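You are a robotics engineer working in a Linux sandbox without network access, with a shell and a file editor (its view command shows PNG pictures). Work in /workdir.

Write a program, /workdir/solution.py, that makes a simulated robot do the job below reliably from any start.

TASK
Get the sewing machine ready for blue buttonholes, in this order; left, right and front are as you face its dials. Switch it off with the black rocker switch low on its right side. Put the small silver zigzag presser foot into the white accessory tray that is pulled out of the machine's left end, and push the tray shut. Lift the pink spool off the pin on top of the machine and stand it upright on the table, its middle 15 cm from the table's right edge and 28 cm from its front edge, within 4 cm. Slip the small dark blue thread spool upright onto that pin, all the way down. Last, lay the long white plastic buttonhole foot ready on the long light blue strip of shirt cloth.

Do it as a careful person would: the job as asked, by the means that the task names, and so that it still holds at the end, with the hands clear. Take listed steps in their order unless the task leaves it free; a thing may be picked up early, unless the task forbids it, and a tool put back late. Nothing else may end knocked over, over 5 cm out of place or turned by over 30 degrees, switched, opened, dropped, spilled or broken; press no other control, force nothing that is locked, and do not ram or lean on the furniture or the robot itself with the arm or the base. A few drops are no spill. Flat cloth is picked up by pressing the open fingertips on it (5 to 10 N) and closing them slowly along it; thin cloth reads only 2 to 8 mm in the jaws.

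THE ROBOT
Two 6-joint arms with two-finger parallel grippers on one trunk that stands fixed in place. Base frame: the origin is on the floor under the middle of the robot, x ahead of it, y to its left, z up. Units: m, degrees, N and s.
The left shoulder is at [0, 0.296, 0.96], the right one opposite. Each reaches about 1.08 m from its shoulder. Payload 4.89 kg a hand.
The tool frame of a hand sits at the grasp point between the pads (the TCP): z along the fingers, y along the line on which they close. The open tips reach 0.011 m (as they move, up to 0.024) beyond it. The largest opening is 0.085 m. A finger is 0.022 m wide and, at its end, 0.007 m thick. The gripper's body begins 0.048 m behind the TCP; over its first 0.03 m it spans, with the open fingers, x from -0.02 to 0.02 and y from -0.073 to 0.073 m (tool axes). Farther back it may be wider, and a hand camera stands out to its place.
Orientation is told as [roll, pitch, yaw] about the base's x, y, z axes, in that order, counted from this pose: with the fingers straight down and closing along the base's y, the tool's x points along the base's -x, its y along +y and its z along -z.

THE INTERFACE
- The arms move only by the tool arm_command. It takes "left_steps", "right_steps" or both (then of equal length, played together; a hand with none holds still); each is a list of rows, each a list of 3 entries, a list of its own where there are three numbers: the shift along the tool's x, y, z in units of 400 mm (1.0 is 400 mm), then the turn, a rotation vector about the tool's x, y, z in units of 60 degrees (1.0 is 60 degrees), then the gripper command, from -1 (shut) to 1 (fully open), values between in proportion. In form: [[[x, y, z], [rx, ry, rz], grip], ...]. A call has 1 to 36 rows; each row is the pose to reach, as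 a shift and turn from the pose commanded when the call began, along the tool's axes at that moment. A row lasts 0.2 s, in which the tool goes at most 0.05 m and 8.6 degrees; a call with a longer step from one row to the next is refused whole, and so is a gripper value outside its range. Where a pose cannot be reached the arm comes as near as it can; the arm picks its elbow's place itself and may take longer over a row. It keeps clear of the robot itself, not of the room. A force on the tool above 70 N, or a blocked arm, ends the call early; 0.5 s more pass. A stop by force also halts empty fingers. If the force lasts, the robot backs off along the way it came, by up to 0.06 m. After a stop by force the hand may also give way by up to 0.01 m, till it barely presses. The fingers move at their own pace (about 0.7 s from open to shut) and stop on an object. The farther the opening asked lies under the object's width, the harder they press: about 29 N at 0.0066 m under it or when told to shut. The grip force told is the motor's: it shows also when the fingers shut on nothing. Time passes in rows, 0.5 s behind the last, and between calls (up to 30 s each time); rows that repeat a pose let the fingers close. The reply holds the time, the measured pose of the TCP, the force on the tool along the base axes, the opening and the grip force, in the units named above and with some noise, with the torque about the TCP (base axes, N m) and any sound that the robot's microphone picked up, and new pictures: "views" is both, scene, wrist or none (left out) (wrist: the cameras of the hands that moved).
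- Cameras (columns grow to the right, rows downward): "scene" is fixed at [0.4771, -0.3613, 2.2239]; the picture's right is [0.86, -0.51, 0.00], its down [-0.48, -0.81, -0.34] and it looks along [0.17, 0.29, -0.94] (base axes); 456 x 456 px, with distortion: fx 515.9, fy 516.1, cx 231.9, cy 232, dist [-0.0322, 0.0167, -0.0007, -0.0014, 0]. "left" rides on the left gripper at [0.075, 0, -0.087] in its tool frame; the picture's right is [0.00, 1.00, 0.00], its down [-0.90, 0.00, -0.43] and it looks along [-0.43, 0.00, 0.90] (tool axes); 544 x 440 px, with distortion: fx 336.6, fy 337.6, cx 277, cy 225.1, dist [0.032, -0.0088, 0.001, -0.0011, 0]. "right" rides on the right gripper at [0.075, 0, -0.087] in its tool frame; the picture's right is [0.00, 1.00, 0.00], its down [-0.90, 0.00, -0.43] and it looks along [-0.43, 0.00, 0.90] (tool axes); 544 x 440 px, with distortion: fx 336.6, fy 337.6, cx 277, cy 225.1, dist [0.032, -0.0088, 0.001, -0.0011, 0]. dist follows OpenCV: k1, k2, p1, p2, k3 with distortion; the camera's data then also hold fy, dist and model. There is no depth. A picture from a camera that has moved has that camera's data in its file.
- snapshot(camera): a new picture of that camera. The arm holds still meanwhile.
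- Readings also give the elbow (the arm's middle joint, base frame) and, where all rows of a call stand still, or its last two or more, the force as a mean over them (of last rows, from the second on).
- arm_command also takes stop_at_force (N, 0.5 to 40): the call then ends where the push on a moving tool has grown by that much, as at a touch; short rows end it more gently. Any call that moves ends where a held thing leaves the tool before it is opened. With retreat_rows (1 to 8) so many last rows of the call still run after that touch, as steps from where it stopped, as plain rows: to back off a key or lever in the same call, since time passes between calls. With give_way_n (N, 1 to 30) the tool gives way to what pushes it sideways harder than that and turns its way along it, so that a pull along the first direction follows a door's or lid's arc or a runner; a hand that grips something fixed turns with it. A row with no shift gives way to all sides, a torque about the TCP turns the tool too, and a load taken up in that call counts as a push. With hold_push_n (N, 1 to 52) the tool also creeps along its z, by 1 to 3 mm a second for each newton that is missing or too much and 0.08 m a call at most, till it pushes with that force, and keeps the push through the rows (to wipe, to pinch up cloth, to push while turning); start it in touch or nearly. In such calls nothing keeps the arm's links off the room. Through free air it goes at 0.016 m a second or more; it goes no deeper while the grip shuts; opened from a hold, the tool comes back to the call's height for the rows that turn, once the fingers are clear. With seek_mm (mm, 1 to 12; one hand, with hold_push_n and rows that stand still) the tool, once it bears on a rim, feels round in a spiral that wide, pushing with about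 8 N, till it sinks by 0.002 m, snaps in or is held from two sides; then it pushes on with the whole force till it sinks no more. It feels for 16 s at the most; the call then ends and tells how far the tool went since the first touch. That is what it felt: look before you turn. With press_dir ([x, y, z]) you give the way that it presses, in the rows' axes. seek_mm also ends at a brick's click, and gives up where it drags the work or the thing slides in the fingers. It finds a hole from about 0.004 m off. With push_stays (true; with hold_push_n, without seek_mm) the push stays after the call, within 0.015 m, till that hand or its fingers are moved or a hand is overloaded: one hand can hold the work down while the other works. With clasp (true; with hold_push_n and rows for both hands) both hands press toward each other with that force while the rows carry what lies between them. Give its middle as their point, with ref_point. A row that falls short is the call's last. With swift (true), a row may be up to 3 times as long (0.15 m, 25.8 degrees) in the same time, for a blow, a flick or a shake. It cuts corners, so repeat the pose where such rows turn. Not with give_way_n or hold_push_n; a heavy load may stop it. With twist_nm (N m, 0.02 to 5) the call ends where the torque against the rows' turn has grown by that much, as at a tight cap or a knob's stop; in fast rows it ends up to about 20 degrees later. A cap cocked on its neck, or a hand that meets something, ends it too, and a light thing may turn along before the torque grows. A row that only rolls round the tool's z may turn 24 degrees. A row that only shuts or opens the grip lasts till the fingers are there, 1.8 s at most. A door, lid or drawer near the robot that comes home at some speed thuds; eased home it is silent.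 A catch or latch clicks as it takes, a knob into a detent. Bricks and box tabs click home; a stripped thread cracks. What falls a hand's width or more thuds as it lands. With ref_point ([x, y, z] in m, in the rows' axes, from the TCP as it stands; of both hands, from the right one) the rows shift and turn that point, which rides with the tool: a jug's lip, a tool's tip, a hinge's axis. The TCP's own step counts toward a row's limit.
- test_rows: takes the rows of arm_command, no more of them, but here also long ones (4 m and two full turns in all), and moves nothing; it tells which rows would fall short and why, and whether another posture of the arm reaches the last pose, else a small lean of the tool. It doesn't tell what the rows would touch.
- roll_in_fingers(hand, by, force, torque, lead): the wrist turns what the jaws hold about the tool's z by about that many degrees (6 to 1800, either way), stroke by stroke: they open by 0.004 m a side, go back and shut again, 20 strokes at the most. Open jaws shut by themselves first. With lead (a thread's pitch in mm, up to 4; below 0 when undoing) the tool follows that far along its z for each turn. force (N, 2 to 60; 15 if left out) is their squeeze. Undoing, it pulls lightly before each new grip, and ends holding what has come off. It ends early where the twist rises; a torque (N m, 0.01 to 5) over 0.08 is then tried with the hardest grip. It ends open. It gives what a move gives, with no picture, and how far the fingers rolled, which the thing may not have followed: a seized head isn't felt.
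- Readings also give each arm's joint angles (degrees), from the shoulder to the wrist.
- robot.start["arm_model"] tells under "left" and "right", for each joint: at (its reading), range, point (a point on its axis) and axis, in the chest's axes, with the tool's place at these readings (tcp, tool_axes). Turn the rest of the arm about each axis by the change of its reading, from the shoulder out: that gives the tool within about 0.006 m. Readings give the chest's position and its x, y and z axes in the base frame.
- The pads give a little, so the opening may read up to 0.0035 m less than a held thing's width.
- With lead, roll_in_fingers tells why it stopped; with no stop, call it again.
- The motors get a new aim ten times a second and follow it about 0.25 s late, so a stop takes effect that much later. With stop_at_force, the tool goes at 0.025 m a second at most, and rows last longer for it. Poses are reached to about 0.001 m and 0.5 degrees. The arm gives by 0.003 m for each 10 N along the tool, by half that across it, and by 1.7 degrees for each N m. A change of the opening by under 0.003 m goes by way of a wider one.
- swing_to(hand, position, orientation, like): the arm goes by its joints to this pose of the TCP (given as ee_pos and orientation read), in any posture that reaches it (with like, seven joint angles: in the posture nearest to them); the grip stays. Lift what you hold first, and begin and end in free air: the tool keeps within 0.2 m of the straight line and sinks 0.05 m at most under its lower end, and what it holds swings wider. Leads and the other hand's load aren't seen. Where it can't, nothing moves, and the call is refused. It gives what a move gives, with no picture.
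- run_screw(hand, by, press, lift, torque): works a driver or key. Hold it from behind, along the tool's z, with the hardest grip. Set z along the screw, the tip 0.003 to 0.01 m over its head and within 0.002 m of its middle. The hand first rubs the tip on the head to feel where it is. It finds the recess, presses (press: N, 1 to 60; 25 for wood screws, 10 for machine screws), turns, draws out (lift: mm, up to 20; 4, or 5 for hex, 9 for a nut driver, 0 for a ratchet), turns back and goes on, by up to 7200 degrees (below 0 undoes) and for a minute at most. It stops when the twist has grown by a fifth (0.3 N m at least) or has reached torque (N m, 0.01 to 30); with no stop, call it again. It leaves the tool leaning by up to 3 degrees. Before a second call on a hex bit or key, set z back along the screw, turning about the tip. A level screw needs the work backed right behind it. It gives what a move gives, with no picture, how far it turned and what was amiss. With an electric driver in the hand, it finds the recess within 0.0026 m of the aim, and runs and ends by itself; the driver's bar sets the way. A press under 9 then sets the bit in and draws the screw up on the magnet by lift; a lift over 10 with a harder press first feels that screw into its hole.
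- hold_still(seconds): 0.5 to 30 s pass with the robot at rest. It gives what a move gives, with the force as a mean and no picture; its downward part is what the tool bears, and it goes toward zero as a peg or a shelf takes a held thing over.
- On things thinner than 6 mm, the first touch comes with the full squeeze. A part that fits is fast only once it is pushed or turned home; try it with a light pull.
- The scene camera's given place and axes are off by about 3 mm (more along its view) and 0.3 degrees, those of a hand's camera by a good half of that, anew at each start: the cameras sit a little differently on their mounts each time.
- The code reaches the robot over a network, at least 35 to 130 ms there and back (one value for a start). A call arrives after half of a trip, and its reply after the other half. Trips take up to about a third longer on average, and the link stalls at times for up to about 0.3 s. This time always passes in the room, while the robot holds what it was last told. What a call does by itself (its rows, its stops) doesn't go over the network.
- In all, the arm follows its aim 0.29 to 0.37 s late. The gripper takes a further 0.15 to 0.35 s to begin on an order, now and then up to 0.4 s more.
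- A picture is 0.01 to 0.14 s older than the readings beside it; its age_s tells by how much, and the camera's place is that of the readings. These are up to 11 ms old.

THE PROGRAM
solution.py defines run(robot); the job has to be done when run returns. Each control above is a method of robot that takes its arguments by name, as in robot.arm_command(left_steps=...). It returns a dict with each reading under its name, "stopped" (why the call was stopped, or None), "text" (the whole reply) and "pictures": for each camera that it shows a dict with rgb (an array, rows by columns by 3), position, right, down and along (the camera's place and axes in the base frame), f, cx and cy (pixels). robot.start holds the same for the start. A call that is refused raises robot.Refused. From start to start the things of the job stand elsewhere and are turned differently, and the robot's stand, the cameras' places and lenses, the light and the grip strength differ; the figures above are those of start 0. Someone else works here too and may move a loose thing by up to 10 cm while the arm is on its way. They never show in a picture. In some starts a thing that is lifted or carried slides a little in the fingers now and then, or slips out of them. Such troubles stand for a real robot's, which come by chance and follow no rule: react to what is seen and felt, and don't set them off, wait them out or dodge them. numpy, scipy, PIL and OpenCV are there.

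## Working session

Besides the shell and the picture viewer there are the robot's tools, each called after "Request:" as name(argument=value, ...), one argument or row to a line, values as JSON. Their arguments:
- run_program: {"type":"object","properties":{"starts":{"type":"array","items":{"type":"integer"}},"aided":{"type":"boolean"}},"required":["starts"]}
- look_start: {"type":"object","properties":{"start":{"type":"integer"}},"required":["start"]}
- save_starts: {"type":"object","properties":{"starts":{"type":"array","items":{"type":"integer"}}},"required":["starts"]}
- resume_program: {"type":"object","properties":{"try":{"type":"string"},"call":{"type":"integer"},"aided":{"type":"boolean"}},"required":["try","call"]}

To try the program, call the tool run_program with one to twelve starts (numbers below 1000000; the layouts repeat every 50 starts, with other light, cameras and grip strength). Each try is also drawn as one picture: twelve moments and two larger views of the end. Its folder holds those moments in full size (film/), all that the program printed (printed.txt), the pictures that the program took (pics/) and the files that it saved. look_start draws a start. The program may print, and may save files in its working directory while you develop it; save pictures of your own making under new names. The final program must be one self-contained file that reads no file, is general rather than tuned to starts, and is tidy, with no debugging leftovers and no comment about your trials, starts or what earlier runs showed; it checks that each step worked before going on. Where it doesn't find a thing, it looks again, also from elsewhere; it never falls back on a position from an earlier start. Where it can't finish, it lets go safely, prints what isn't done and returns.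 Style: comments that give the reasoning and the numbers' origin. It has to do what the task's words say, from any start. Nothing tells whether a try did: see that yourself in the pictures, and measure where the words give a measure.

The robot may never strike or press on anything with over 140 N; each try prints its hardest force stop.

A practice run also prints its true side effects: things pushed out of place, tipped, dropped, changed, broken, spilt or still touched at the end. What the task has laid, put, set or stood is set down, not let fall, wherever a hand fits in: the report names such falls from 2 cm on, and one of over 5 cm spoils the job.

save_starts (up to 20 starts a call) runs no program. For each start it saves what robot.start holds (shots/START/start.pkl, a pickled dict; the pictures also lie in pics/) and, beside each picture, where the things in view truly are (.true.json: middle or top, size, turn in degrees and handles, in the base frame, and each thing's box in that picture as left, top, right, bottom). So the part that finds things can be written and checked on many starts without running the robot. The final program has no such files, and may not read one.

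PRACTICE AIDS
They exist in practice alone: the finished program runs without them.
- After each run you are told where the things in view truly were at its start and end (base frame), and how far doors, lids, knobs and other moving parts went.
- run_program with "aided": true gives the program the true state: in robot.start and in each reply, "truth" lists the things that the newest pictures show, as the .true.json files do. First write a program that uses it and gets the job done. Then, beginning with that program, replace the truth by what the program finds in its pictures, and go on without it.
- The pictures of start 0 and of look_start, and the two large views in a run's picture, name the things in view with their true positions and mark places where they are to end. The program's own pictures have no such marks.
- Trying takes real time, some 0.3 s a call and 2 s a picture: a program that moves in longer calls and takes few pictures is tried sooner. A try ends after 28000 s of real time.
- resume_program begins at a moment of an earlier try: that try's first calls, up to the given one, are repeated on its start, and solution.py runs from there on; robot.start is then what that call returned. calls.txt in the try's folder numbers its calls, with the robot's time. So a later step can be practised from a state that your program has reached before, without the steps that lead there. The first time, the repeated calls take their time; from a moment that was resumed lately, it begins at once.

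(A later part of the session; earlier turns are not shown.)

```bash
cd /workdir && cat src/40_machine.py src/45_things.py
```

```text
# ---------------------------------------------------------------------------------------------
# Seeing the hand camera's mount, the machine and the table
# ---------------------------------------------------------------------------------------------

def finger_edges():
    """Edges of the wide open fingers in the tool's frame, measured in the hand cameras' pictures."""
    edges = []
    for s in (-1, 1):
        edges += [edge((-0.011, s * 0.04274, -0.025), (-0.011, s * 0.04274, 0.004), (0, -s, 0), 10),
                  edge((-0.011, s * 0.0435, -0.0262), (-0.011, s * 0.0455, -0.0262), (0, 0, -1), 4),
                  edge((0.011, s * 0.0447, -0.0264), (0.011, s * 0.0477, -0.0264), (0, 0, 1), 4),
                  edge((0.011, s * 0.0441, -0.025), (0.011, s * 0.0441, 0.004), (0, s, 0), 10),
                  edge((0.011, s * 0.04926, -0.025), (0.011, s * 0.04926, -0.001), (0, -s, 0), 10),
                  edge((-0.006, s * 0.0427, 0.011), (0.005, s * 0.0427, 0.011), (0, -s, 0), 6),
                  edge((0.009, s * 0.0433, 0.0104), (0.009, s * 0.0445, 0.0104), (0, 0, 1), 4)]
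    return np.concatenate(edges)


def find_mount_error(picture):
    """How the camera sits off its given place (by up to 4 mm), told by where the open fingers show."""
    edges = finger_edges()

    def error(values):
        return Pose(values[:3], spin(values[3:]))

    def outline(values):
        return picture.pixels(edges, CAMERA_MOUNT @ error(values))

    # The fingers are about 0.1 m from the camera, where 4 mm make 14 pixels.
    shifts = [vec(x, y, 0, 0, 0, 0) for x, y in itertools.product(np.arange(-0.0048, 0.005, 0.0006), repeat=2)]
    start = max(shifts, key=lambda values: step_across(picture.shade, outline(values), 1.5).clip(max=2).sum())
    fit = fit_outline([(picture.shade, 0.5, outline)], start, [0.001, 0.001, 0.002, 0.15, 0.15, 0.15], [5, 3, 2], 0.6)
    return error(fit.values) if fit.support > 0.6 else None


# The outline of the purple L round the dials, in the machine's frame.
PANEL_X = -0.081
PANEL_EDGES = np.concatenate([
    edge((PANEL_X, 0.115, 1.0395), (PANEL_X, -0.05, 1.0395), (0, 0, 1), 24),
    edge((PANEL_X, 0.1235, 0.985), (PANEL_X, 0.1235, 1.031), (0, 1, 0), 10),
    edge((PANEL_X, 0.115, 0.9755), (PANEL_X, 0.032, 0.9755), (0, 0, -1), 12),
    edge((PANEL_X, 0.0174, 0.897), (PANEL_X, 0.0174, 0.962), (0, 1, 0), 12),
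    edge((PANEL_X, 0.009, 0.8876), (PANEL_X, -0.05, 0.8876), (0, 0, -1), 10),
    edge((PANEL_X, -0.0585, 0.897), (PANEL_X, -0.0585, 1.031), (0, -1, 0), 22)])


def find_machine(pictures):
    """The machine's frame, from pictures that show its front."""
    # Search all that the arms could reach for purple just inside the L and white just outside it.
    # The white dials and lettering inside begin 6 mm from its edge.
    at, outward = PANEL_EDGES[::2, 0], unit(PANEL_EDGES[::2, 2] - PANEL_EDGES[::2, 0])
    probes = np.stack([at - 0.003 * outward, at + 0.01 * outward])
    places = np.array(list(itertools.product(np.arange(0.55, 1.2, 0.006), np.arange(-0.5, 0.5, 0.006), [0])))
    purples = [cv2.GaussianBlur(picture.purple().astype(np.float32), (0, 0), 1.5) for picture in pictures]
    best = (0, None)
    for yaw in range(-24, 25, 8):
        points = places[:, None, None] + probes @ turn("z", yaw).T
        score = 0
        for picture, purple in zip(pictures, purples):
            found = nearest(purple, picture.pixels(points)).mean(axis=2)
            score = score + found[:, 0] - found[:, 1]
        if score.max() > best[0]:
            best = (score.max(), level_pose(*places[score.argmax()], yaw))
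    return fit_machine(pictures, best[1], [8, 5, 3, 2]) if best[0] > 0.25 else None


def fit_machine(pictures, guess, reaches):
    def frame(values):
        return level_pose(values[0], values[1], 0, values[2])

    views = []
    for picture in pictures:
        shown = PANEL_EDGES[picture.shows(guess(PANEL_EDGES[:, 0]))]
        if len(shown):
            views.append((picture.shade, 0.8, lambda values, p=picture, e=shown: p.pixels(frame(values)(e))))
    fit = fit_outline(views, [*guess.p[:2], guess.yaw], [0.01, 0.01, 5], reaches)
    return frame(fit.values) if fit.support > 0.6 else None


class Colours:
    """Masks of the things' colours. They are judged against the table's wood in the same picture,
    which takes out the camera's brightness and colour cast."""

    def __init__(self, picture, machine):
        pixels = picture.pixels(machine(grid(np.arange(-0.5, -0.1, 0.01), np.arange(-0.06, 0.6, 0.01), TABLE_Z)))
        pixels = pixels[nearest(picture.free, pixels) > 0]
        if len(pixels) < 10:
            raise Trouble("the table is not in the picture")
        # The wood is the darker part of what shows there.
        greys = sample(picture.grey, pixels)
        pixels = pixels[greys <= 1.5 * np.percentile(greys, 20)]
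        blue, red = picture.ratio(2, 0), picture.ratio(0, 1)
        self.light = picture.grey / np.median(sample(picture.grey, pixels))
        bluer, redder = blue - np.median(sample(blue, pixels)), red - np.median(sample(red, pixels))
        # Against the wood, the cloth reads 0.5 to 0.65 bluer, the blue thread about 0.9 and white
        # plastic under 0.35; white that is clipped reads as no colour at all.
        self.cloth = (bluer > 0.4) & (blue > 0.04) & (self.light > 1.7)
        self.white = (self.light > 2.0) & ~self.cloth & (redder < 0.25)
        self.thread = {"blue": (bluer > 0.62) & (picture.ratio(2, 1) > 0.26), "pink": redder > 0.4}


def find_table(pictures, machine):
    """The table's frame, from pictures taken at different places over it.

    An edge is a straight step in brightness that falls on the same line at the table's height in
    two pictures; the floor's joints and shadows lie deeper and do not."""
    bare = [picture.free & ~cv2.dilate(np.uint8(Colours(picture, machine).cloth), np.ones((9, 9))) for picture in pictures]

    def strongest(axis, offsets, spans):
        best = (0.0, None)
        for yaw in np.arange(-4, 4.1, 0.5):
            frame = machine @ level_pose(0, 0, TABLE_Z, yaw)
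            points = frame(offsets[:, None, None] * np.eye(3)[axis] + spans[:, None] * np.eye(3)[1 - axis])
            steps = []
            for picture, usable in zip(pictures, bare):
                pixels = picture.pixels(points)
                shade = np.ma.array(sample(picture.shade, pixels), mask=nearest(usable, pixels) == 0)
                step = shade[4:] - shade[:-4]
                # The median passes over whatever lies along a part of the line; 18 cm of it must show.
                steps.append(np.abs(np.ma.median(step, axis=1).filled(0)) * (step.count(axis=1) >= 18))
            second = np.sort(steps, axis=0)[-2]
            if second.max() > best[0]:
                best = (second.max(), frame.R[:, axis], frame(offsets[second.argmax() + 2] * np.eye(3)[axis]))
        return best

    # The machine stands at the table's back and near its right end.
    front = strongest(0, np.arange(-0.7, -0.25, 0.001), np.arange(-0.05, 0.5, 0.01))
    right = strongest(1, np.arange(-0.3, 0.0, 0.001), np.arange(-0.45, -0.1, 0.01))
    if min(front[0], right[0]) < 0.3:
        return None
    x, y = np.linalg.solve([front[1][:2], right[1][:2]], [front[1] @ front[2], right[1] @ right[2]])
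    return level_pose(x, y, 0, azimuth_of(front[1]))


# ---------------------------------------------------------------------------------------------
# Seeing the loose things
# ---------------------------------------------------------------------------------------------
# A foot's frame lies on the table under its middle, with x along it. Its parts are rectangles
# (x from, x to, y from, y to) in millimetres, measured on rectified pictures of it.

ZIGZAG_BODY = [(-15.5, 15.5, -8, 8)]
BUTTONHOLE_BODY = [(-53.5, 53.5, 7, 10.4), (-53.5, 53.5, -10.4, -7),    # the rails
                   (-53.5, -21, -7, 7), (17, 53.5, -7, 7),              # between them, beside the window
                   (-72, -53.5, -8, 8),                                 # the button guide
                   (-31, -25, -14.5, -10), (-9, -4, -14.5, -10)]        # two tabs on one rail
CLOTH_SIZE = vec(0.24, 0.09)


def stencil(body, margin):
    """A mask with one pixel a millimetre, indexed by x and y, with the thing's middle at its centre."""
    half = math.ceil(np.abs(body).max() + margin) + 2
    x, y = np.ogrid[-half:half + 1, -half:half + 1]
    return np.clip(sum(np.clip(np.minimum(x - x0, x1 - x) + 0.5, 0, 1) * np.clip(np.minimum(y - y0, y1 - y) + 0.5, 0, 1)
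                       for x0, x1, y0, y1 in body), 0, 1).astype(np.float32)


def matches(feature, mask, margin, yaws, count):
    """Where a map is high under a mask and low in a margin round it: the best (x, y, yaw), in map
    pixels and degrees."""
    border = cv2.dilate(mask, cv2.getStructuringElement(cv2.MORPH_ELLIPSE, (2 * margin + 1,) * 2)) - mask
    kernel = mask / mask.sum() - border / border.sum()
    centre = (len(mask) // 2,) * 2
    scores = np.array([cv2.filter2D(feature, -1, cv2.warpAffine(kernel, cv2.getRotationMatrix2D(centre, yaw, 1), mask.shape),
                                    borderType=cv2.BORDER_CONSTANT) for yaw in yaws])
    best, found = scores.max(axis=0), []
    for _ in range(count):
        x, y = np.unravel_index(best.argmax(), best.shape)
        found.append((x, y, yaws[scores[:, x, y].argmax()]))
        cv2.circle(best, (int(y), int(x)), 15, -1, -1)
    return found


def spool_edges(eye):
    """The spool's top flange and its hole, and the side of the lower flange that faces `eye`, in
    the spool's frame: that lies in the middle of its underside, with z along its axis."""
    angles = np.arange(0, 360, 10)
    return np.vstack([rim(SPOOL_RADIUS, SPOOL_HEIGHT - FLANGE / 2, angles), rim(HOLE_RADIUS, SPOOL_HEIGHT, angles[::2], False)])


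def spool_balls(spool):
    return np.c_[spool([(0, 0, z) for z in (0.008, 0.027, 0.046)]), np.full(3, 0.0175)]


def foot_balls(foot, body):
    """Balls in the foot's corners and along its sides."""
    points = [(x, y, 3) for x0, x1, y0, y1 in body for y in {min(y0 + 3, y1 - 3), max(y0 + 3, y1 - 3)}
              for x in np.linspace(x0 + 3, x1 - 3, math.ceil((x1 - x0) / 7))]
    return np.c_[foot(np.array(points) / 1000), np.full(len(points), 0.004)]


class TableView:
    """The loose things that one picture shows on the table. Each is None if it does not show."""

    def __init__(self, picture, room):
        self.picture, self.room = picture, room
        self.colours = Colours(picture, room.machine)
        # Maps have one pixel a millimetre, and reach from the table's edges to beside the machine.
        self.points = room.table(grid(np.arange(600) / 1000, np.arange(650) / 1000, TABLE_Z))
        self.spools = self.find_upright_spools()
        for spool in self.spools.values():
            picture.hide(spool([rim(SPOOL_RADIUS + 0.002, z, range(0, 360, 30))[:, 0] for z in (0, SPOOL_HEIGHT)]))
        self.buttonhole_foot = self.find_buttonhole_foot()
        self.zigzag_foot = self.find_zigzag_foot()

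    def map(self, channel, height):
        """The channel as it would look from straight above if all lay at this height."""
        points = self.points + height * UP
        fine = self.picture.focal[0] * 0.001 / (self.picture.camera.p[2] - TABLE_Z)
        pixels = self.picture.pixels(points).astype(np.float32)
        shown = cv2.remap(self.picture.free, pixels, None, cv2.INTER_NEAREST)
        shown &= cv2.resize(np.uint8(self.room.in_sight(self.picture.camera.p, points[2::5, 2::5])), shown.shape[::-1])
        return cv2.remap(cv2.GaussianBlur(np.float32(channel), (0, 0), 0.45 * max(fine, 1)), pixels, None, cv2.INTER_LINEAR) * shown

    def frame(self, x, y, yaw):
        return self.room.table @ level_pose(x / 1000, y / 1000, TABLE_Z, yaw)

    def mean(self, feature, frame, part):
        """The mean of a map over a rectangle of a thing's frame."""
        x0, x1, y0, y1 = part
        points = frame(grid(np.arange(x0, x1 + 0.1), np.arange(y0, y1 + 0.1)) / 1000)
        return nearest(feature, self.room.table.local(points)[..., 1::-1] * 1000).mean()

    def refined(self, feature, mask, margin, x, y, yaw):
        """The best match to the degree, close to a rough one."""
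        half = len(mask) // 2 + 4
        patch = cv2.getRectSubPix(feature, (2 * half + 1,) * 2, (float(y), float(x)))
        dx, dy, yaw = matches(patch, mask, margin, np.arange(yaw - 10, yaw + 10.1), 1)[0]
        return self.frame(x + dx - half, y + dy - half, yaw)

    def find_upright_spools(self):
        """A white disc with a dark hole at the spool's height, and thread of one colour below it."""
        picture = self.picture
        white = self.map(self.colours.white, SPOOL_HEIGHT)
        radius = np.hypot(*np.ogrid[-22:23, -22:23]) / 1000
        spools = {}
        for x, y, _ in matches(white, np.float32((radius > HOLE_RADIUS) & (radius < SPOOL_RADIUS)), 4, [0], 4):
            spool = fit_upright_spool(picture, self.frame(x, y, 0))
            if spool is not None:
                spools.setdefault(thread_colour(picture, self.colours.thread, spool), spool)
        return spools

    def find_buttonhole_foot(self):
        white = self.map(self.colours.white, 0.004)
        mask = stencil(BUTTONHOLE_BODY, 6)
        for found in matches(white, mask, 6, np.arange(0, 360, 6), 3):
            foot = self.refined(white, mask, 6, *found)
            solid = min(self.mean(white, foot, part) for part in ((-70, -55, -6, 6), (-50, -24, -8, 8), (20, 51, -8, 8)))
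            beside = max(self.mean(white, foot, part) for part in ((-50, 50, 15, 18), (0, 50, -18, -15), (-14, 10, -2, 2)))
            self.dbg_b=(solid,beside)
            if solid > 0.55 and beside < 0.4:
                return foot
        return None

    def find_zigzag_foot(self):
        """It is a mirror: bright, dark or speckled, but nowhere as smooth and even as the wood.
        Its length tells it from the spare bobbin and the buttons."""
        picture = self.picture
        level = np.log(picture.grey + 8)
        width = 2 * int(picture.focal[0] * 0.03 / (picture.camera.p[2] - TABLE_Z)) + 1
        ground = cv2.medianBlur(np.uint8(45 * level), min(width, 201)) / 45
        odd = self.map(np.clip((np.abs(cv2.GaussianBlur(level, (0, 0), 0.6) - ground) - 0.08) / 0.25, 0, 1), 0.002)
        if self.buttonhole_foot is not None:
            for ball in self.room.table.local(foot_balls(self.buttonhole_foot, BUTTONHOLE_BODY)[:, :3]):
                cv2.circle(odd, (round(1000 * ball[1]), round(1000 * ball[0])), 8, 0, -1)
        self.odd=odd
        mask = stencil(ZIGZAG_BODY, 4)
        rated = []
        for found in matches(odd, mask, 4, np.arange(0, 180, 12), 6):
            foot = self.refined(odd, mask, 4, *found)
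            solid = min(self.mean(odd, foot, (x - 3, x + 3, y - 3, y + 3)) for x in (-11, 0, 11) for y in (-4, 4))
            beside = max(self.mean(odd, foot, part)
                         for part in ((-14, 14, 12, 14), (-14, 14, -14, -12), (20, 22, -7, 7), (-22, -20, -7, 7)))
            rated.append((solid - beside, len(rated), foot))
        self.dbg_z=sorted(rated,reverse=True)
        score, _, foot = max(rated)
        return foot if score > 0.25 else None


def fit_upright_spool(picture, guess):
    """The frame of a spool that stands about at `guess`."""
    edges = spool_edges(None)
    edges = edges[picture.shows(guess(edges[:, 0]))]
    if len(edges) < 36:
        return None
    fit = fit_outline([(picture.shade, 0.8, lambda values: picture.pixels(guess(edges) + [*values, 0]))],
                      [0, 0], [0.003, 0.003], [4, 2])
    return guess.shifted([*fit.values, 0]) if fit.support > 0.65 else None


def thread_colour(picture, threads, spool):
    """The name of the thread that shows on the spool's side, or None."""
    facing = azimuth_of(spool.local(picture.camera.p))
    side = spool([rim(THREAD_RADIUS, z, facing + vec(-30, 0, 30))[:, 0] for z in np.arange(0.005, 0.04, 0.005)])
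    shares = {name: nearest(mask, picture.pixels(side)).mean() for name, mask in threads.items()}
    name = max(shares, key=shares.get)
    return name if shares[name] > 0.15 else None
```

```bash
cd /workdir && cat sets.py spy.py mk.sh setup.py aided.py t6.py runlog.py short.sh learn.py t2.py
```

```text
# picture sets with calibration and truth
import os,pickle,glob
from dev import *
import sys
from truth import *
from runlog import runlog
S=into(globals())
_c=pickle.load(open('calib.pkl','rb')) if os.path.exists('calib.pkl') else {}
def calib(path):
    if path not in _c:
        e=find_mount_error(Picture(data(path))); _c[path]=None if e is None else (e.p,e.R); pickle.dump(_c,open('calib.pkl','wb'))
    return None if _c[path] is None else Pose(*_c[path])
def pic(path,cal=None,opening=.085):
    p=Picture(data(path),calib(cal or path)); hide_fingers(p,opening); p.path=path; return p
def shot(s,h): return pic(f'shots/{s}/pics/000_{h}')
def machine(s): return level_pose(*(np.array(truth(s%50)['table right end']['top'])-[-.185,.116,.76]),0)
def runpics(run,*tags):
    L=runlog('runs/'+run); first={}
    out=[]
    for l in L:
        first.setdefault(l['camera'],l['path'])
        if not tags or any(t in l['tag'] for t in tags):
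            p=pic(l['path'],first[l['camera']],l['last'][l['camera']+'_opening']); p.log=l; out.append(p)
    return out
def room_of(s):
    r=Room(); r.machine=machine(s); r.table=r.machine.shifted(vec(-.515,-.074,0)); return r
# ---- development only: aided flow ----
import pickle
LOG=[]
class Spy:
    def __init__(s,robot):
        s.r=robot; s.start=robot.start; s.Refused=robot.Refused; s.T={}; s.take(robot.start); s.n=0
    def take(s,r):
        th=r.get('truth')
        if isinstance(th,dict): th=th['things']
        s.now=th
        for t in th or []:
            n=t['name']
            if n=='thread spool':
                s.T['spools']=[u for u in th if u['name']==n]; continue
            if n=='accessory tray' and 'top' in t: n='trayfloor'
            s.T[n]=t
    def arm_command(s,**k):
        r=s.r.arm_command(**k); s.n+=1; h='left' if 'left_steps' in k else 'right'
        extra=[l for l in r['text'].split('\n') if not l.startswith(('left_','right_','time_s','chest'))]
        print(' ',s.n,r['time_s'],h,len(k[h+'_steps']),{a:b for a,b in k.items() if 'steps' not in a},r[h+'_ee_pos'],r[h+'_orientation'],'F',r[h+'_contact_force'],'w',r[h+'_opening'],r[h+'_grip_force'],(r['stopped'] or '')[:70],[l for l in extra if 'heard' in l or 'seek' in l or 'felt' in l])
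        s.last=r
        return r
    def snapshot(s,camera):
        r=s.r.snapshot(camera=camera); s.n+=1; s.take(r)
        LOG.append(dict(n=s.n,camera=camera,tag=s.tag,position=r['pictures'][camera]['position'],truth=s.now,last={k:v for k,v in getattr(s,'last',s.start).items() if k not in('pictures','truth','arm_model','text')}))
        pickle.dump(LOG,open('log.pkl','wb'))
        print(' ',s.n,'snapshot',camera,s.tag)
        return r
    tag=''
def best(options,score):
    s=[(score(o),i) for i,o in enumerate(options)]
    v,i=max(s); print('best',round(v,4),i,len(options)); return options[i]
# usage: mk.sh exp.py [start]  -> solution.py for practice
cat src/[0-9]*.py > solution.py
python3 - "$2" >> solution.py <<'P'
import pickle,sys
if sys.argv[1]:
    s=pickle.load(open(f'/workdir/shots/{sys.argv[1]}/start.pkl','rb'))
    print('\nSTART0=',repr({k:s[k] for k in('arm_model','chest position')}))
P
cat spy.py $1 >> solution.py
def setup(robot,P):
    robot=Spy(robot); robot.start={**START0,**robot.start}; room=Room()
    L,R=Hand(robot,'left',room),Hand(robot,'right',room); L.other,R.other=R,L
    M=room.machine=level_pose(*P,0,0); room.table=M.shifted(vec(-.515,-.074,0))
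    return robot,room,L,R,M
# ---- development only: aided flow ----
import pickle
LOG=[]
class Spy:
    def __init__(s,robot):
        s.r=robot; s.start=robot.start; s.Refused=robot.Refused; s.T={}; s.take(robot.start); s.n=0
    def take(s,r):
        th=r.get('truth')
        if isinstance(th,dict): th=th['things']
        s.now=th
        for t in th or []:
            n=t['name']
            if n=='thread spool':
                s.T['spools']=[u for u in th if u['name']==n]; continue
            if n=='accessory tray' and 'top' in t: n='trayfloor'
            s.T[n]=t
    def arm_command(s,**k):
        r=s.r.arm_command(**k); s.n+=1; h='left' if 'left_steps' in k else 'right'
        extra=[l for l in r['text'].split('\n') if not l.startswith(('left_','right_','time_s','chest'))]
        print(' ',s.n,r['time_s'],h,len(k[h+'_steps']),{a:b for a,b in k.items() if 'steps' not in a},r[h+'_ee_pos'],r[h+'_orientation'],'F',r[h+'_contact_force'],'w',r[h+'_opening'],r[h+'_grip_force'],r['stopped'],extra)
        s.last=r
        return r
    def snapshot(s,camera):
        r=s.r.snapshot(camera=camera); s.n+=1; s.take(r)
        LOG.append(dict(n=s.n,camera=camera,tag=s.tag,position=r['pictures'][camera]['position'],truth=s.now,last={k:v for k,v in getattr(s,'last',s.start).items() if k not in('pictures','truth','arm_model','text')}))
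        pickle.dump(LOG,open('log.pkl','wb'))
        print(' ',s.n,'snapshot',camera,s.tag)
        return r
    tag=''
def best(options,score):
    s=[(score(o),i) for i,o in enumerate(options)]
    v,i=max(s); print('best',round(v,4),i,len(options)); return options[i]
def run(robot):
    robot=Spy(robot); room=Room()
    L,R=Hand(robot,'left',room),Hand(robot,'right',room); L.other,R.other=R,L
    T=robot.T
    def tag(t): robot.tag=t
    tag('first')
    for h,y in((L,.28),(R,-.2)):
        h.travel(Pose(vec(.45,y,1.28),tool_axes(35,0))); h.picture()
    P=np.array(T['table right end']['top'])-[-.185,.116,.76]
    M=room.machine=level_pose(*P,0); room.table=M.shifted(vec(-.515,-.074,0))
    L.park()
    tag('machine'); R.look(M([-.085,.05,.93]),.4,M.R@unit(vec(-1,0,1)))
    tag('corner'); R.look(M([-.38,.0,.76]),.45)
    tag('table'); R.look(M([-.27,.12,.76]),.42)
    blue=np.array(min(T['spools'],key=lambda t:t['centre'][2])['centre'])
    room.things['blue']=np.array([[*blue[:2],.775,.02],[*blue[:2],.8,.02]])
    # switch
    corner=vec(-.0105,.007,tip_length(0))
    def press(o): return putting(corner,M(SWITCH_OFF),M.R@tool_axes(*o))
    o=best([(t,a) for t in(45,) for a in(70,60,50)],lambda o:min(.004,R.gap([press(o).backed(.05),press(o).backed(.012)],0)))
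    p=press(o); tag('switch')
    R.travel(p.backed(.08)); R.picture(); R.open_to(0)
    R.line(p.shifted(M.R@vec(0,-.012,0))); R.picture()
    print('press',R.feel(p.shifted(M.R@vec(0,.008,0)),8,.001),M.local(R.pose(corner)))
    R.line(p.shifted(M.R@vec(0,-.02,0))); R.line(p.backed(.08)); R.open_to(WIDEST); tag('switched'); R.picture()
    print(T['power switch']['now'])
    R.park()
    # zigzag
    def flat(h,name,size,key):
        tag('find '+key); h.look(np.array(T[name]['centre']),.35)
        for attempt in range(4):
            t=T[name]; c=np.array(t['centre']); c[2]=TABLE_Z
            opts=[]
            for k in ((0,1,2,3) if key=='zigzag' else (0,2)):
              for tilt in (0,-10,10,-20,20):
                w=size[1] if k%2==0 else size[0]
                ax=tool_axes(tilt,t['yaw']+90+90*k)
                opts.append((putting(vec(np.sign(tilt)*.008,0,tip_length(w)),c+.002*UP,ax),w,tilt,k))
            pose,w,tilt,k=best(opts,lambda o:min(.008,h.gap([o[0],o[0].raised(.07)],o[1]+.014,(key,)))-abs(o[2])*1e-4-(o[3]%2)*5e-4-(h.effort(o[0])*1e-7 if h.arm.joints(o[0]) is not None else 0))
            print('grasp',tilt,k)
            h.travel(pose.raised(.07)); tag('above '+key); h.picture()
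            if np.linalg.norm(np.array(T[name]['centre'])[:2]-c[:2])>.002: print('MOVED',c,T[name]); continue
            h.open_to(w+.014); h.line(pose.raised(.012)); tag('low '+key); h.picture()
            if np.linalg.norm(np.array(T[name]['centre'])[:2]-c[:2])>.002: print('MOVED low',c,T[name]); h.line(pose.raised(.07)); h.open_to(WIDEST); continue
            print('table',h.feel(pose.raised(-.008),3),h.pose.p[2]-pose.p[2])
            h.line(h.pose.raised(.0012+tip_length(w)-tip_length(w+.014)))
            h.open_to(0); h.load=np.array([[0,0,.02,.008]]); h.line(h.pose.raised(.08)); tag('held '+key); h.picture(); print(T[name])
            return
    flat(L,'zigzag presser foot',ZIGZAG_SIZE,'zigzag')
    tip=vec(0,0,tip_length(.016)); w=L.opening
    def drop(o): return putting(tip,M([o[0],o[1],o[2]]),M.R@turn('x',-o[4])@tool_axes(o[3],0))
    def score(o):
        p=drop(o)
        if L.arm.joints(p) is None: return -9
        return min(.003,L.gap([p,p.backed(.03),p.backed(.075).shifted(vec(-.01,0,0))],w+.008))*20-o[2]+.78-o[3]*1e-5-o[4]*1e-5
    L.load=np.zeros((0,4))
    o=best(list(itertools.product((-.039,-.036,-.033),(.28,.288),(.784,.79,.796,.802,.81),(0,4,8,12,16),(0,8))),score); print(o); p=drop(o)
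    L.load=np.array([[0,0,.02,.008]])
    above=p.backed(.075).shifted(vec(-.01,0,0))
    L.travel(above); tag('over tray'); L.picture(); L.line(p.backed(.065)); L.line(p.backed(.035)); 
    print('tray floor',L.feel(p.backed(-.004),3),M.local(L.pose(tip)))
    L.line(L.pose.backed(.001)); L.load=np.zeros((0,4)); L.open_to(w+.01); L.line(p.backed(.065)); L.line(above); L.open_to(WIDEST)
    tag('in tray'); L.look(M([-.04,.29,.79]),.2); print(T['zigzag presser foot'])
    tip=vec(-.0105,-.007,tip_length(0))
    def push(o,y): return putting(tip,M([-.035,y,.81]),M.R@tool_axes(*o))
    o=best([(t,a) for t in(45,) for a in(-80,-65,-50,-35)],lambda o:min(.01,L.gap([push(o,.41).raised(.06),push(o,.41),push(o,.28)],0,('tray',)))-o[1]*1e-6); print(o)
    L.open_to(0); L.travel(push(o,.41).raised(.06)); L.line(push(o,.41)); L.line(push(o,.395))
    print('tray',L.feel(push(o,.278),15,.004),M.local(L.pose(tip)))
    L.line(push(o,.33)); L.open_to(WIDEST); tag('tray shut'); L.picture(); L.look(M([-.04,.29,.84]),.25); print(T['accessory tray'])
    L.park()
    # spools
    G=vec(0,0,.01)
    def at(xy,z,az): return putting(G,vec(xy[0],xy[1],z),tool_axes(60,az,180))
    def sc(o):
        h,az=o; ps=[at(P,1.085,az),at(P,1.152,az)]
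        g=h.gap(ps,.06,('pin','other arm'))
        if g<0: return -9
        j=h.arm.joints(ps[1]); return min(g,.01)*1000+min(j[2],50)/5+min(175-abs(j[5]),15)/3+(h is R)*4+(j[4]<90)*5
    h,az=best([(h,a) for h in(R,L) for a in range(-90,91,5)],sc); print(h.side,az)
    def table_az(xy,ign):
        def sc(a):
            ps=[at(xy,.791,a),at(xy,.86,a).backed(.03)]; g=h.gap(ps,.06,ign)
            return -9 if g<0 else min(g,.015)*1000-h.effort(ps[1])/100
        return best(list(range(-120,121,10)),sc)
    pin=at(P,1.085,az)
    h.travel(pin.raised(.06).backed(.03)); tag('pink above'); h.picture(); h.open_to(.055); h.line(pin.raised(.05)); h.line(pin); tag('pink low'); h.picture()
    h.open_to(0); tag('pink gripped'); h.picture()
    load=np.array([[*(G+k*tool_axes(60,0,180)[2]),.018] for k in(-.018,.01)])
    h.load=load; h.feel(pin.raised(.067),10,.005); tag('pink lifted'); h.picture()
    goal=room.table([.28,.15,0]); a=table_az(goal,()); p=at(goal,.791,a)
    h.travel(p.raised(.07)); tag('pink over table'); h.picture(); h.line(p.raised(.012)); print('set',h.feel(p.raised(-.01),2.5),h.pose.p[2]-p.p[2])
    h.load=np.zeros((0,4)); h.open_to(.055); h.line(p.raised(.06).backed(.03)); h.open_to(WIDEST); tag('pink stood'); h.picture(); print(T['spools'])
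    room.things['pink']=np.array([[*goal[:2],.775,.02],[*goal[:2],.8,.02]])
    h.travel(pin.raised(.06).backed(.03)); tag('pin'); h.picture(); h.line(pin.raised(.06)); h.picture(); h.line(pin.raised(.06).backed(.06)); h.picture()
    tag('find blue'); h.look(blue,.35)
    def bl(): return np.array(max([t for t in T['spools'] if t['centre'][2]<.9],key=lambda t:np.linalg.norm(np.array(t['centre'])[:2]-goal[:2]))['centre'])
    for attempt in range(3):
        blue=bl(); p=at(blue,.791,table_az(blue,('blue',)))
        h.travel(p.raised(.06).backed(.03)); tag('blue above'); h.picture()
        if np.linalg.norm(bl()-blue)>.002: print('MOVED',blue,bl()); h.look(blue,.35); continue
        break
    h.open_to(.055); h.line(p.raised(.05)); h.line(p); tag('blue low'); h.picture(); h.open_to(0); h.load=load; room.things.pop('blue')
    h.line(p.raised(.07)); tag('blue lifted'); h.picture()
    h.travel(pin.raised(.067)); tag('blue over pin'); h.picture(); print(T['spools'])
    sp=np.array(min(T['spools'],key=lambda t:np.linalg.norm(np.array(t['centre'])-h.pose(G)))['centre'])
    d=(P-sp)*[1,1,0]; print('off',d); p=h.pose.shifted(d); h.settle(p)
    print('pin',h.feel(p.raised(-.02),2.5,.001),h.pose.p[2]-pin.p[2])
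    print('pin',h.feel(p.raised(-.075),4,.002),h.pose.p[2]-pin.p[2])
    h.load=np.zeros((0,4)); h.open_to(.055); h.line(pin.raised(.06).backed(.03)); h.open_to(WIDEST); tag('blue on'); h.picture(); print(T['spools'])
    h.park()
    h=L if T['white buttonhole foot']['centre'][1]>0 else R
    flat(h,'white buttonhole foot',BUTTONHOLE_SIZE,'buttonhole')
    c=np.array(T['shirt placket strip']['centre'])
    p=best([putting(vec(0,0,tip_length(.02)),c+.003*UP,tool_axes(0,a)) for a in(90,-90)],lambda p:-h.effort(p))
    h.travel(p.raised(.08)); tag('over strip'); h.picture(); h.line(p.raised(.012)); print('set',h.feel(p.raised(-.01),2.5),h.pose.p[2]-p.p[2])
    h.line(h.pose.raised(.001)); h.load=np.zeros((0,4)); h.open_to(.036); h.line(p.raised(.08)); h.open_to(WIDEST); tag('laid'); h.picture(); h.look(c,.35); h.park()
from sets import *
import time
def err(f,t,per,dy=0):
    if f is None: return None
    F=level_pose(*t['centre'][:2],.76,t['yaw']-90); d=F.local(f.p)*1000
    return (round(d[0]),round(d[1]-dy),round((f.yaw-F.yaw+per/2)%per-per/2))
def report(name,p,room,T):
    t0=time.time(); z=T['zigzag presser foot']; b=T['white buttonhole foot']; sp=T['blue']
    vis=[int(p.shows(np.array(t['centre']))) for t in(z,b,sp)]
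    V=TableView(p,room)
    print(name,vis,'Z',err(V.zigzag_foot,z,180),[round(float(r[0]),2) for r in V.dbg_z[:2]],'B',err(V.buttonhole_foot,b,360,1.6),np.round(V.dbg_b,2),'S',{k:((v.p-sp['centre'])[:2]*1000).round(1).tolist() for k,v in V.spools.items()},round(time.time()-t0,1))
    return V
if __name__=='__main__':
  for p in runpics('006_start6','corner','table','zigzag','pink stood','find blue','blue above','buttonhole'): report(p.log['tag'],p,room_of(6),truth(6))
  for s in range(0,60): report(s,shot(s,'left'),room_of(s),truth(s%50))
import pickle,glob,os
def runlog(d):
    L=pickle.load(open(d+'/log.pkl','rb'))
    fs=[f[:-4] for f in sorted(glob.glob(d+'/pics/*.png'),key=lambda f:int(os.path.basename(f).split('_')[0])) if not os.path.basename(f).startswith('000_')]
    for l,f in zip(L,fs): l['path']=f
    return [l for l in L if 'path' in l]
if __name__=='__main__':
    import sys,cv2
    from mont import mont
    L=runlog(sys.argv[1]); ims=[]
    for l in L:
        if any(k in l['tag'] for k in sys.argv[4:]) or len(sys.argv)<5:
            im=cv2.imread(l['path']+'.png'); cv2.putText(im,os.path.basename(l['path'])+' '+l['tag'],(4,16),0,.55,(0,255,255),1,cv2.LINE_AA); ims.append(im)
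    mont(ims,int(sys.argv[2]),'v/a.png',float(sys.argv[3])); print(len(ims))
sed -E "s/stopped in row ([0-9]+) \((left|right) hand\): the force on the tool changed by as muc[a-z ]*/TOUCH\1/; s/ \[\]$//; s/'stop_at_force'/saf/; s/'size': \[[^]]*\], //g; s/'name': //g; s/ \{\} / /" $1 | cut -c1-${2:-200}
from sets import *
def learn(edges,views,reach=3,contrast=.8,chan=lambda p:p.shade):
    """edges: list of sample arrays; views: (picture, frame)"""
    for k,e in enumerate(edges):
        d=unit(e[0,1]-e[0,0]); b=unit(e[0,2]-e[0,0]); c=np.cross(d,b); A=[];r=[]; n=0
        for p,F in views:
            sh=e[p.shows(F(e[:,0]))]
            if len(sh)<3: continue
            uv=p.pixels(F(sh)); pl,nm,ok=find_edges(chan(p),uv,reach,contrast); n+=len(sh)
            J=np.stack([np.sum((p.pixels(F(sh[:,0]+1e-3*v))-uv[:,0])*nm,1) for v in(b,c)],1)
            A+=list(J[ok]); r+=list(np.sum((pl-uv[:,0])*nm,1)[ok])
        if len(r)<5: print(k,'unseen'); continue
        A=np.array(A);r=np.array(r)
        x=least_squares(lambda x:np.r_[A@x-r,.05*x],[0,0],loss='cauchy',f_scale=.4).x
        off=(x[0]*b+x[1]*c)*1e-3
        print(k,'n',n,'seen',len(r),'start',(e[0,0]+off).round(4),'off mm',(off*1e3).round(2),'mad px',np.median(np.abs(A@x-r)).round(2),'cond',np.linalg.svd(A/np.sqrt(len(A)))[1].round(2))
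def split(E,counts): return np.split(E,np.cumsum(counts)[:-1])
if __name__=='__main__':
    V=[(shot(s,h),machine(s)) for s in range(60) for h in('left','right')]
    V+=[(p,machine(6)) for p in runpics('006_start6','first','machine','table','corner')]*5
    learn(split(PANEL_EDGES,[24,10,12,12,10,22])+[PLATE_EDGE],V)
from dev import *; into(globals(),'30')
from truth import *
class Fake:
    def __init__(s,st): s.start=st
def world(s):
    T=truth(s); rb=Fake(start(s)); room=Room()
    L,R=Hand(rb,'left',room),Hand(rb,'right',room); L.other,R.other=R,L
    P=np.array(T['table right end']['top'])-[-.185,.116,.76]
    M=room.machine=level_pose(*P,0); room.table=M.shifted(vec(-.515,-.074,0))
    return T,room,L,R,M
def fr(t): return level_pose(*t['centre'][:2],.76,t['yaw']-90)
if __name__=='__main__':
  for s in range(50):
    T,room,L,R,M=world(s)
    Z=fr(T['zigzag presser foot']); B=fr(T['white buttonhole foot'])
    bl=T['blue']['centre']
    room.things=dict(blue=np.array([[*bl[:2],z,.018] for z in(.77,.787,.804)]),bh=np.c_[B([[x,y,.003] for x in np.arange(-.068,.051,.008) for y in(-.005,.007)]),np.full(30,.006)])
    def g(h,F,al,k,w,ign):
        p=putting(vec(0,0,tip_length(w)),F([al,0,0]),tool_axes(0,F.yaw+k))
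        return h.gap([p,p.raised(.07)],w+.012,('other arm',)+ign)*1000
    z=[g(L,Z,0,k,w,()) for k,w in((0,.016),(180,.016),(90,.031),(270,.031))]
    goal=room.table([.28,.15,0])
    room.things['blue']=np.array([[*goal[:2],z,.018] for z in(.77,.787,.804)])
    b=[g(h,B,.011,k,.021,('bh',)) for h in(L,R) for k in(0,180)]
    print(s,M.p[:2].round(2),'zig',M.local(Z.p)[:2].round(3),round(Z.yaw),np.round(z).astype(int),'| bh',M.local(B.p)[:2].round(3),round(B.yaw),np.round(b).astype(int), '| blue-goal',round(np.linalg.norm(np.array(bl[:2])-goal[:2]),3))
```

View /workdir/start0/pics/000_scene.png

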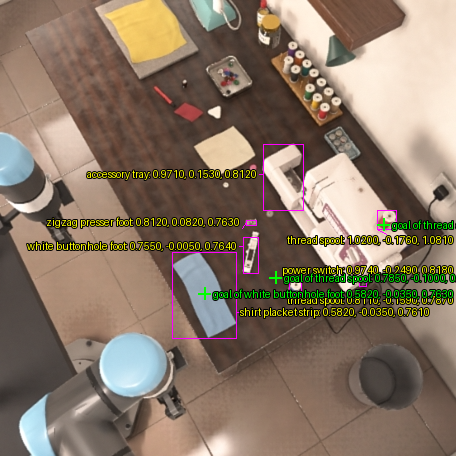

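```bash
cd /workdir && ls runs runs/006* runs/006*/pics | head -150; cat tab.py truth.py
```

```text
runs:
002_start1
005_start6
006_start6
007_start6
008_start6
009_start42

runs/006_start6:
calls.txt
film
film.png
log.pkl
pics
printed.txt
solution.py

runs/006_start6/pics:
000_left.json
000_left.png
000_right.json
000_right.png
000_scene.json
000_scene.png
002_left.json
002_left.png
005_right.json
005_right.png
009_right.json
009_right.png
012_right.json
012_right.png
014_right.json
014_right.png
017_right.json
017_right.png
020_right.json
020_right.png
026_right.json
026_right.png
030_left.json
030_left.png
033_left.json
033_left.png
036_left.json
036_left.png
042_left.json
042_left.png
045_left.json
045_left.png
057_left.json
057_left.png
068_left.json
068_left.png
071_left.json
071_left.png
075_right.json
075_right.png
079_right.json
079_right.png
081_right.json
081_right.png
084_right.json
084_right.png
086_right.json
086_right.png
093_right.json
093_right.png
096_right.json
096_right.png
098_right.json
098_right.png
100_right.json
100_right.png
102_right.json
102_right.png
105_right.json
105_right.png
109_right.json
109_right.png
112_right.json
112_right.png
115_right.json
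115_right.png
125_right.json
125_right.png
129_left.json
129_left.png
131_left.json
131_left.png
135_left.json
135_left.png
from truth import *
for s in range(60):
    T=truth(s)
    def g(n):
        return np.array(T[n].get('centre',T[n].get('top'))) if n in T else np.full(3,np.nan)
    p=g('table right end')-np.array([-0.185,0.116,-0.294])
    f=lambda v:'(%6.3f %6.3f)'%(v[0],v[1])
    print(s,'pin',p,f(g('pink')-p),'tab',f(g('table right end')-p),'sw',f(g('power switch')-p),T['power switch']['now'] if 'power switch' in T else None,'tray',f(g('accessory tray')-p),T.get('accessory tray',{}).get('now'),'zz',f(g('zigzag presser foot')-p),T['zigzag presser foot']['yaw'],'bh',f(g('white buttonhole foot')-p),T['white buttonhole foot']['yaw'],'blue',f(g('blue')-p),'strip',f(g('shirt placket strip')-p), set(T)-{'pink','trayfloor','blue','spool pin','table right end','power switch','accessory tray','zigzag presser foot','white buttonhole foot','shirt placket strip'} or '')
for s in range(0,60,2):
    d=start(s)
    c=d['pictures']['scene']
    print(s,d['left_ee_pos'],d['right_ee_pos'],d['chest position'],c['position'],c['along'],c['f'],c['rgb'].shape,d['pictures']['left']['f'],d['pictures']['left']['rgb'].shape)
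import json,pickle,numpy as np
def parse(things):
    T={}
    for t in things:
        n=t['name']
        if n=='thread spool': n='pink' if t['centre'][2]>0.95 else 'blue'
        if n=='accessory tray' and 'top' in t: n='trayfloor'
        T.setdefault(n,t)
    return T
def truth(s):
    th=[]
    for c in ['scene','left','right']:
        th+=json.load(open(f'/workdir/shots/{s}/pics/000_{c}.true.json'))['things']
    return parse(th)
def start(s): return pickle.load(open(f'/workdir/shots/{s}/start.pkl','rb'))
```

```bash
cd /workdir && cat dev.py mont.py; python3 runlog.py runs/006_start6 4 0.75 first machine corner table switch zigzag
```

```text
import glob,json,cv2,numpy as np,types,sys
def load(upto='99'):
    m=types.ModuleType('sol'); sys.modules['sol']=m
    for f in sorted(glob.glob('/workdir/src/[0-9]*.py')):
        if f.split('/')[-1][:2]<=upto: exec(compile(open(f).read(),f,'exec'),m.__dict__)
    return m
def data(path):
    path=path.replace('.png','')
    d=json.load(open(path+'.json')); d['rgb']=cv2.imread(path+'.png')[...,::-1]; return d
def bgr(pic): return np.ascontiguousarray(pic.rgb[...,::-1].clip(0,255).astype(np.uint8))
def overlay(pic,uv,box=None,k=3,gamma=.7,col=(0,255,0)):
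    im=(255*(bgr(pic)/255.)**gamma).astype(np.uint8)
    x0,y0,x1,y1=box or (0,0,im.shape[1],im.shape[0])
    x0=max(0,x0);y0=max(0,y0)
    o=cv2.resize(im[y0:y1,x0:x1],None,fx=k,fy=k,interpolation=cv2.INTER_CUBIC)
    for u,v in np.reshape(uv,(-1,2)): cv2.circle(o,(int((u-x0+.5)*k*8),int((v-y0+.5)*k*8)),8,col,-1,cv2.LINE_AA,3)
    return o
def into(g,upto='99'):
    m=load(upto); g.update({k:v for k,v in m.__dict__.items() if not k.startswith('__')}); return m
import sys,cv2,numpy as np
def mont(ims,cols,out,scale=1):
    h=max(i.shape[0] for i in ims); w=max(i.shape[1] for i in ims)
    rows=(len(ims)+cols-1)//cols
    M=np.zeros((rows*h,cols*w,3),np.uint8)
    for k,i in enumerate(ims):
        if i.ndim==2: i=cv2.cvtColor(i,cv2.COLOR_GRAY2BGR)
        M[k//cols*h:k//cols*h+i.shape[0],k%cols*w:k%cols*w+i.shape[1]]=i
    if scale!=1: M=cv2.resize(M,None,fx=scale,fy=scale,interpolation=cv2.INTER_CUBIC if scale>1 else cv2.INTER_AREA)
    cv2.imwrite(out,M)
if __name__=='__main__':
    out,cols,scale=sys.argv[1],int(sys.argv[2]),float(sys.argv[3])
    mont([cv2.imread(f) for f in sys.argv[4:]],cols,out,scale)
13
```

View /workdir/v/a.png

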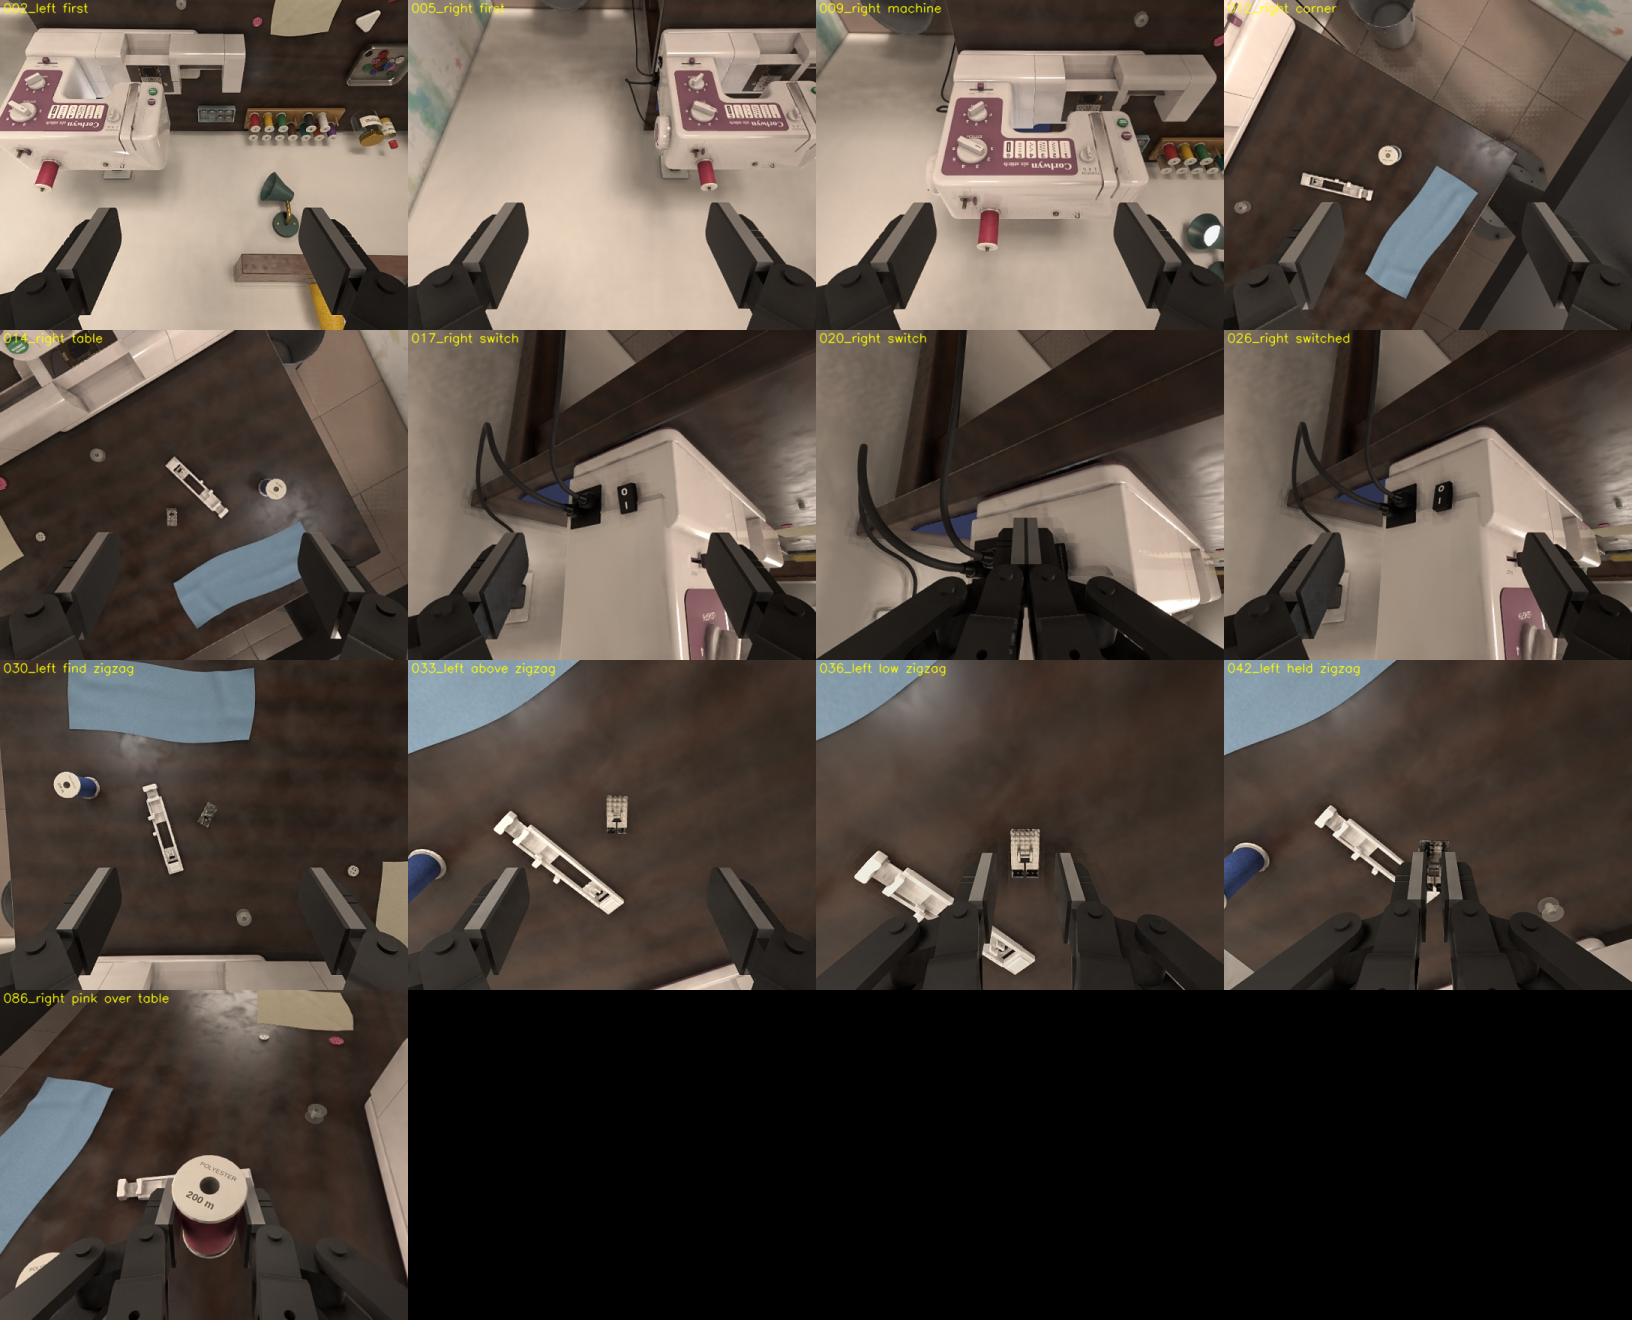

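```bash
cd /workdir && python3 runlog.py runs/006_start6 4 0.75 tray pink pin blue
```

```text
19
```

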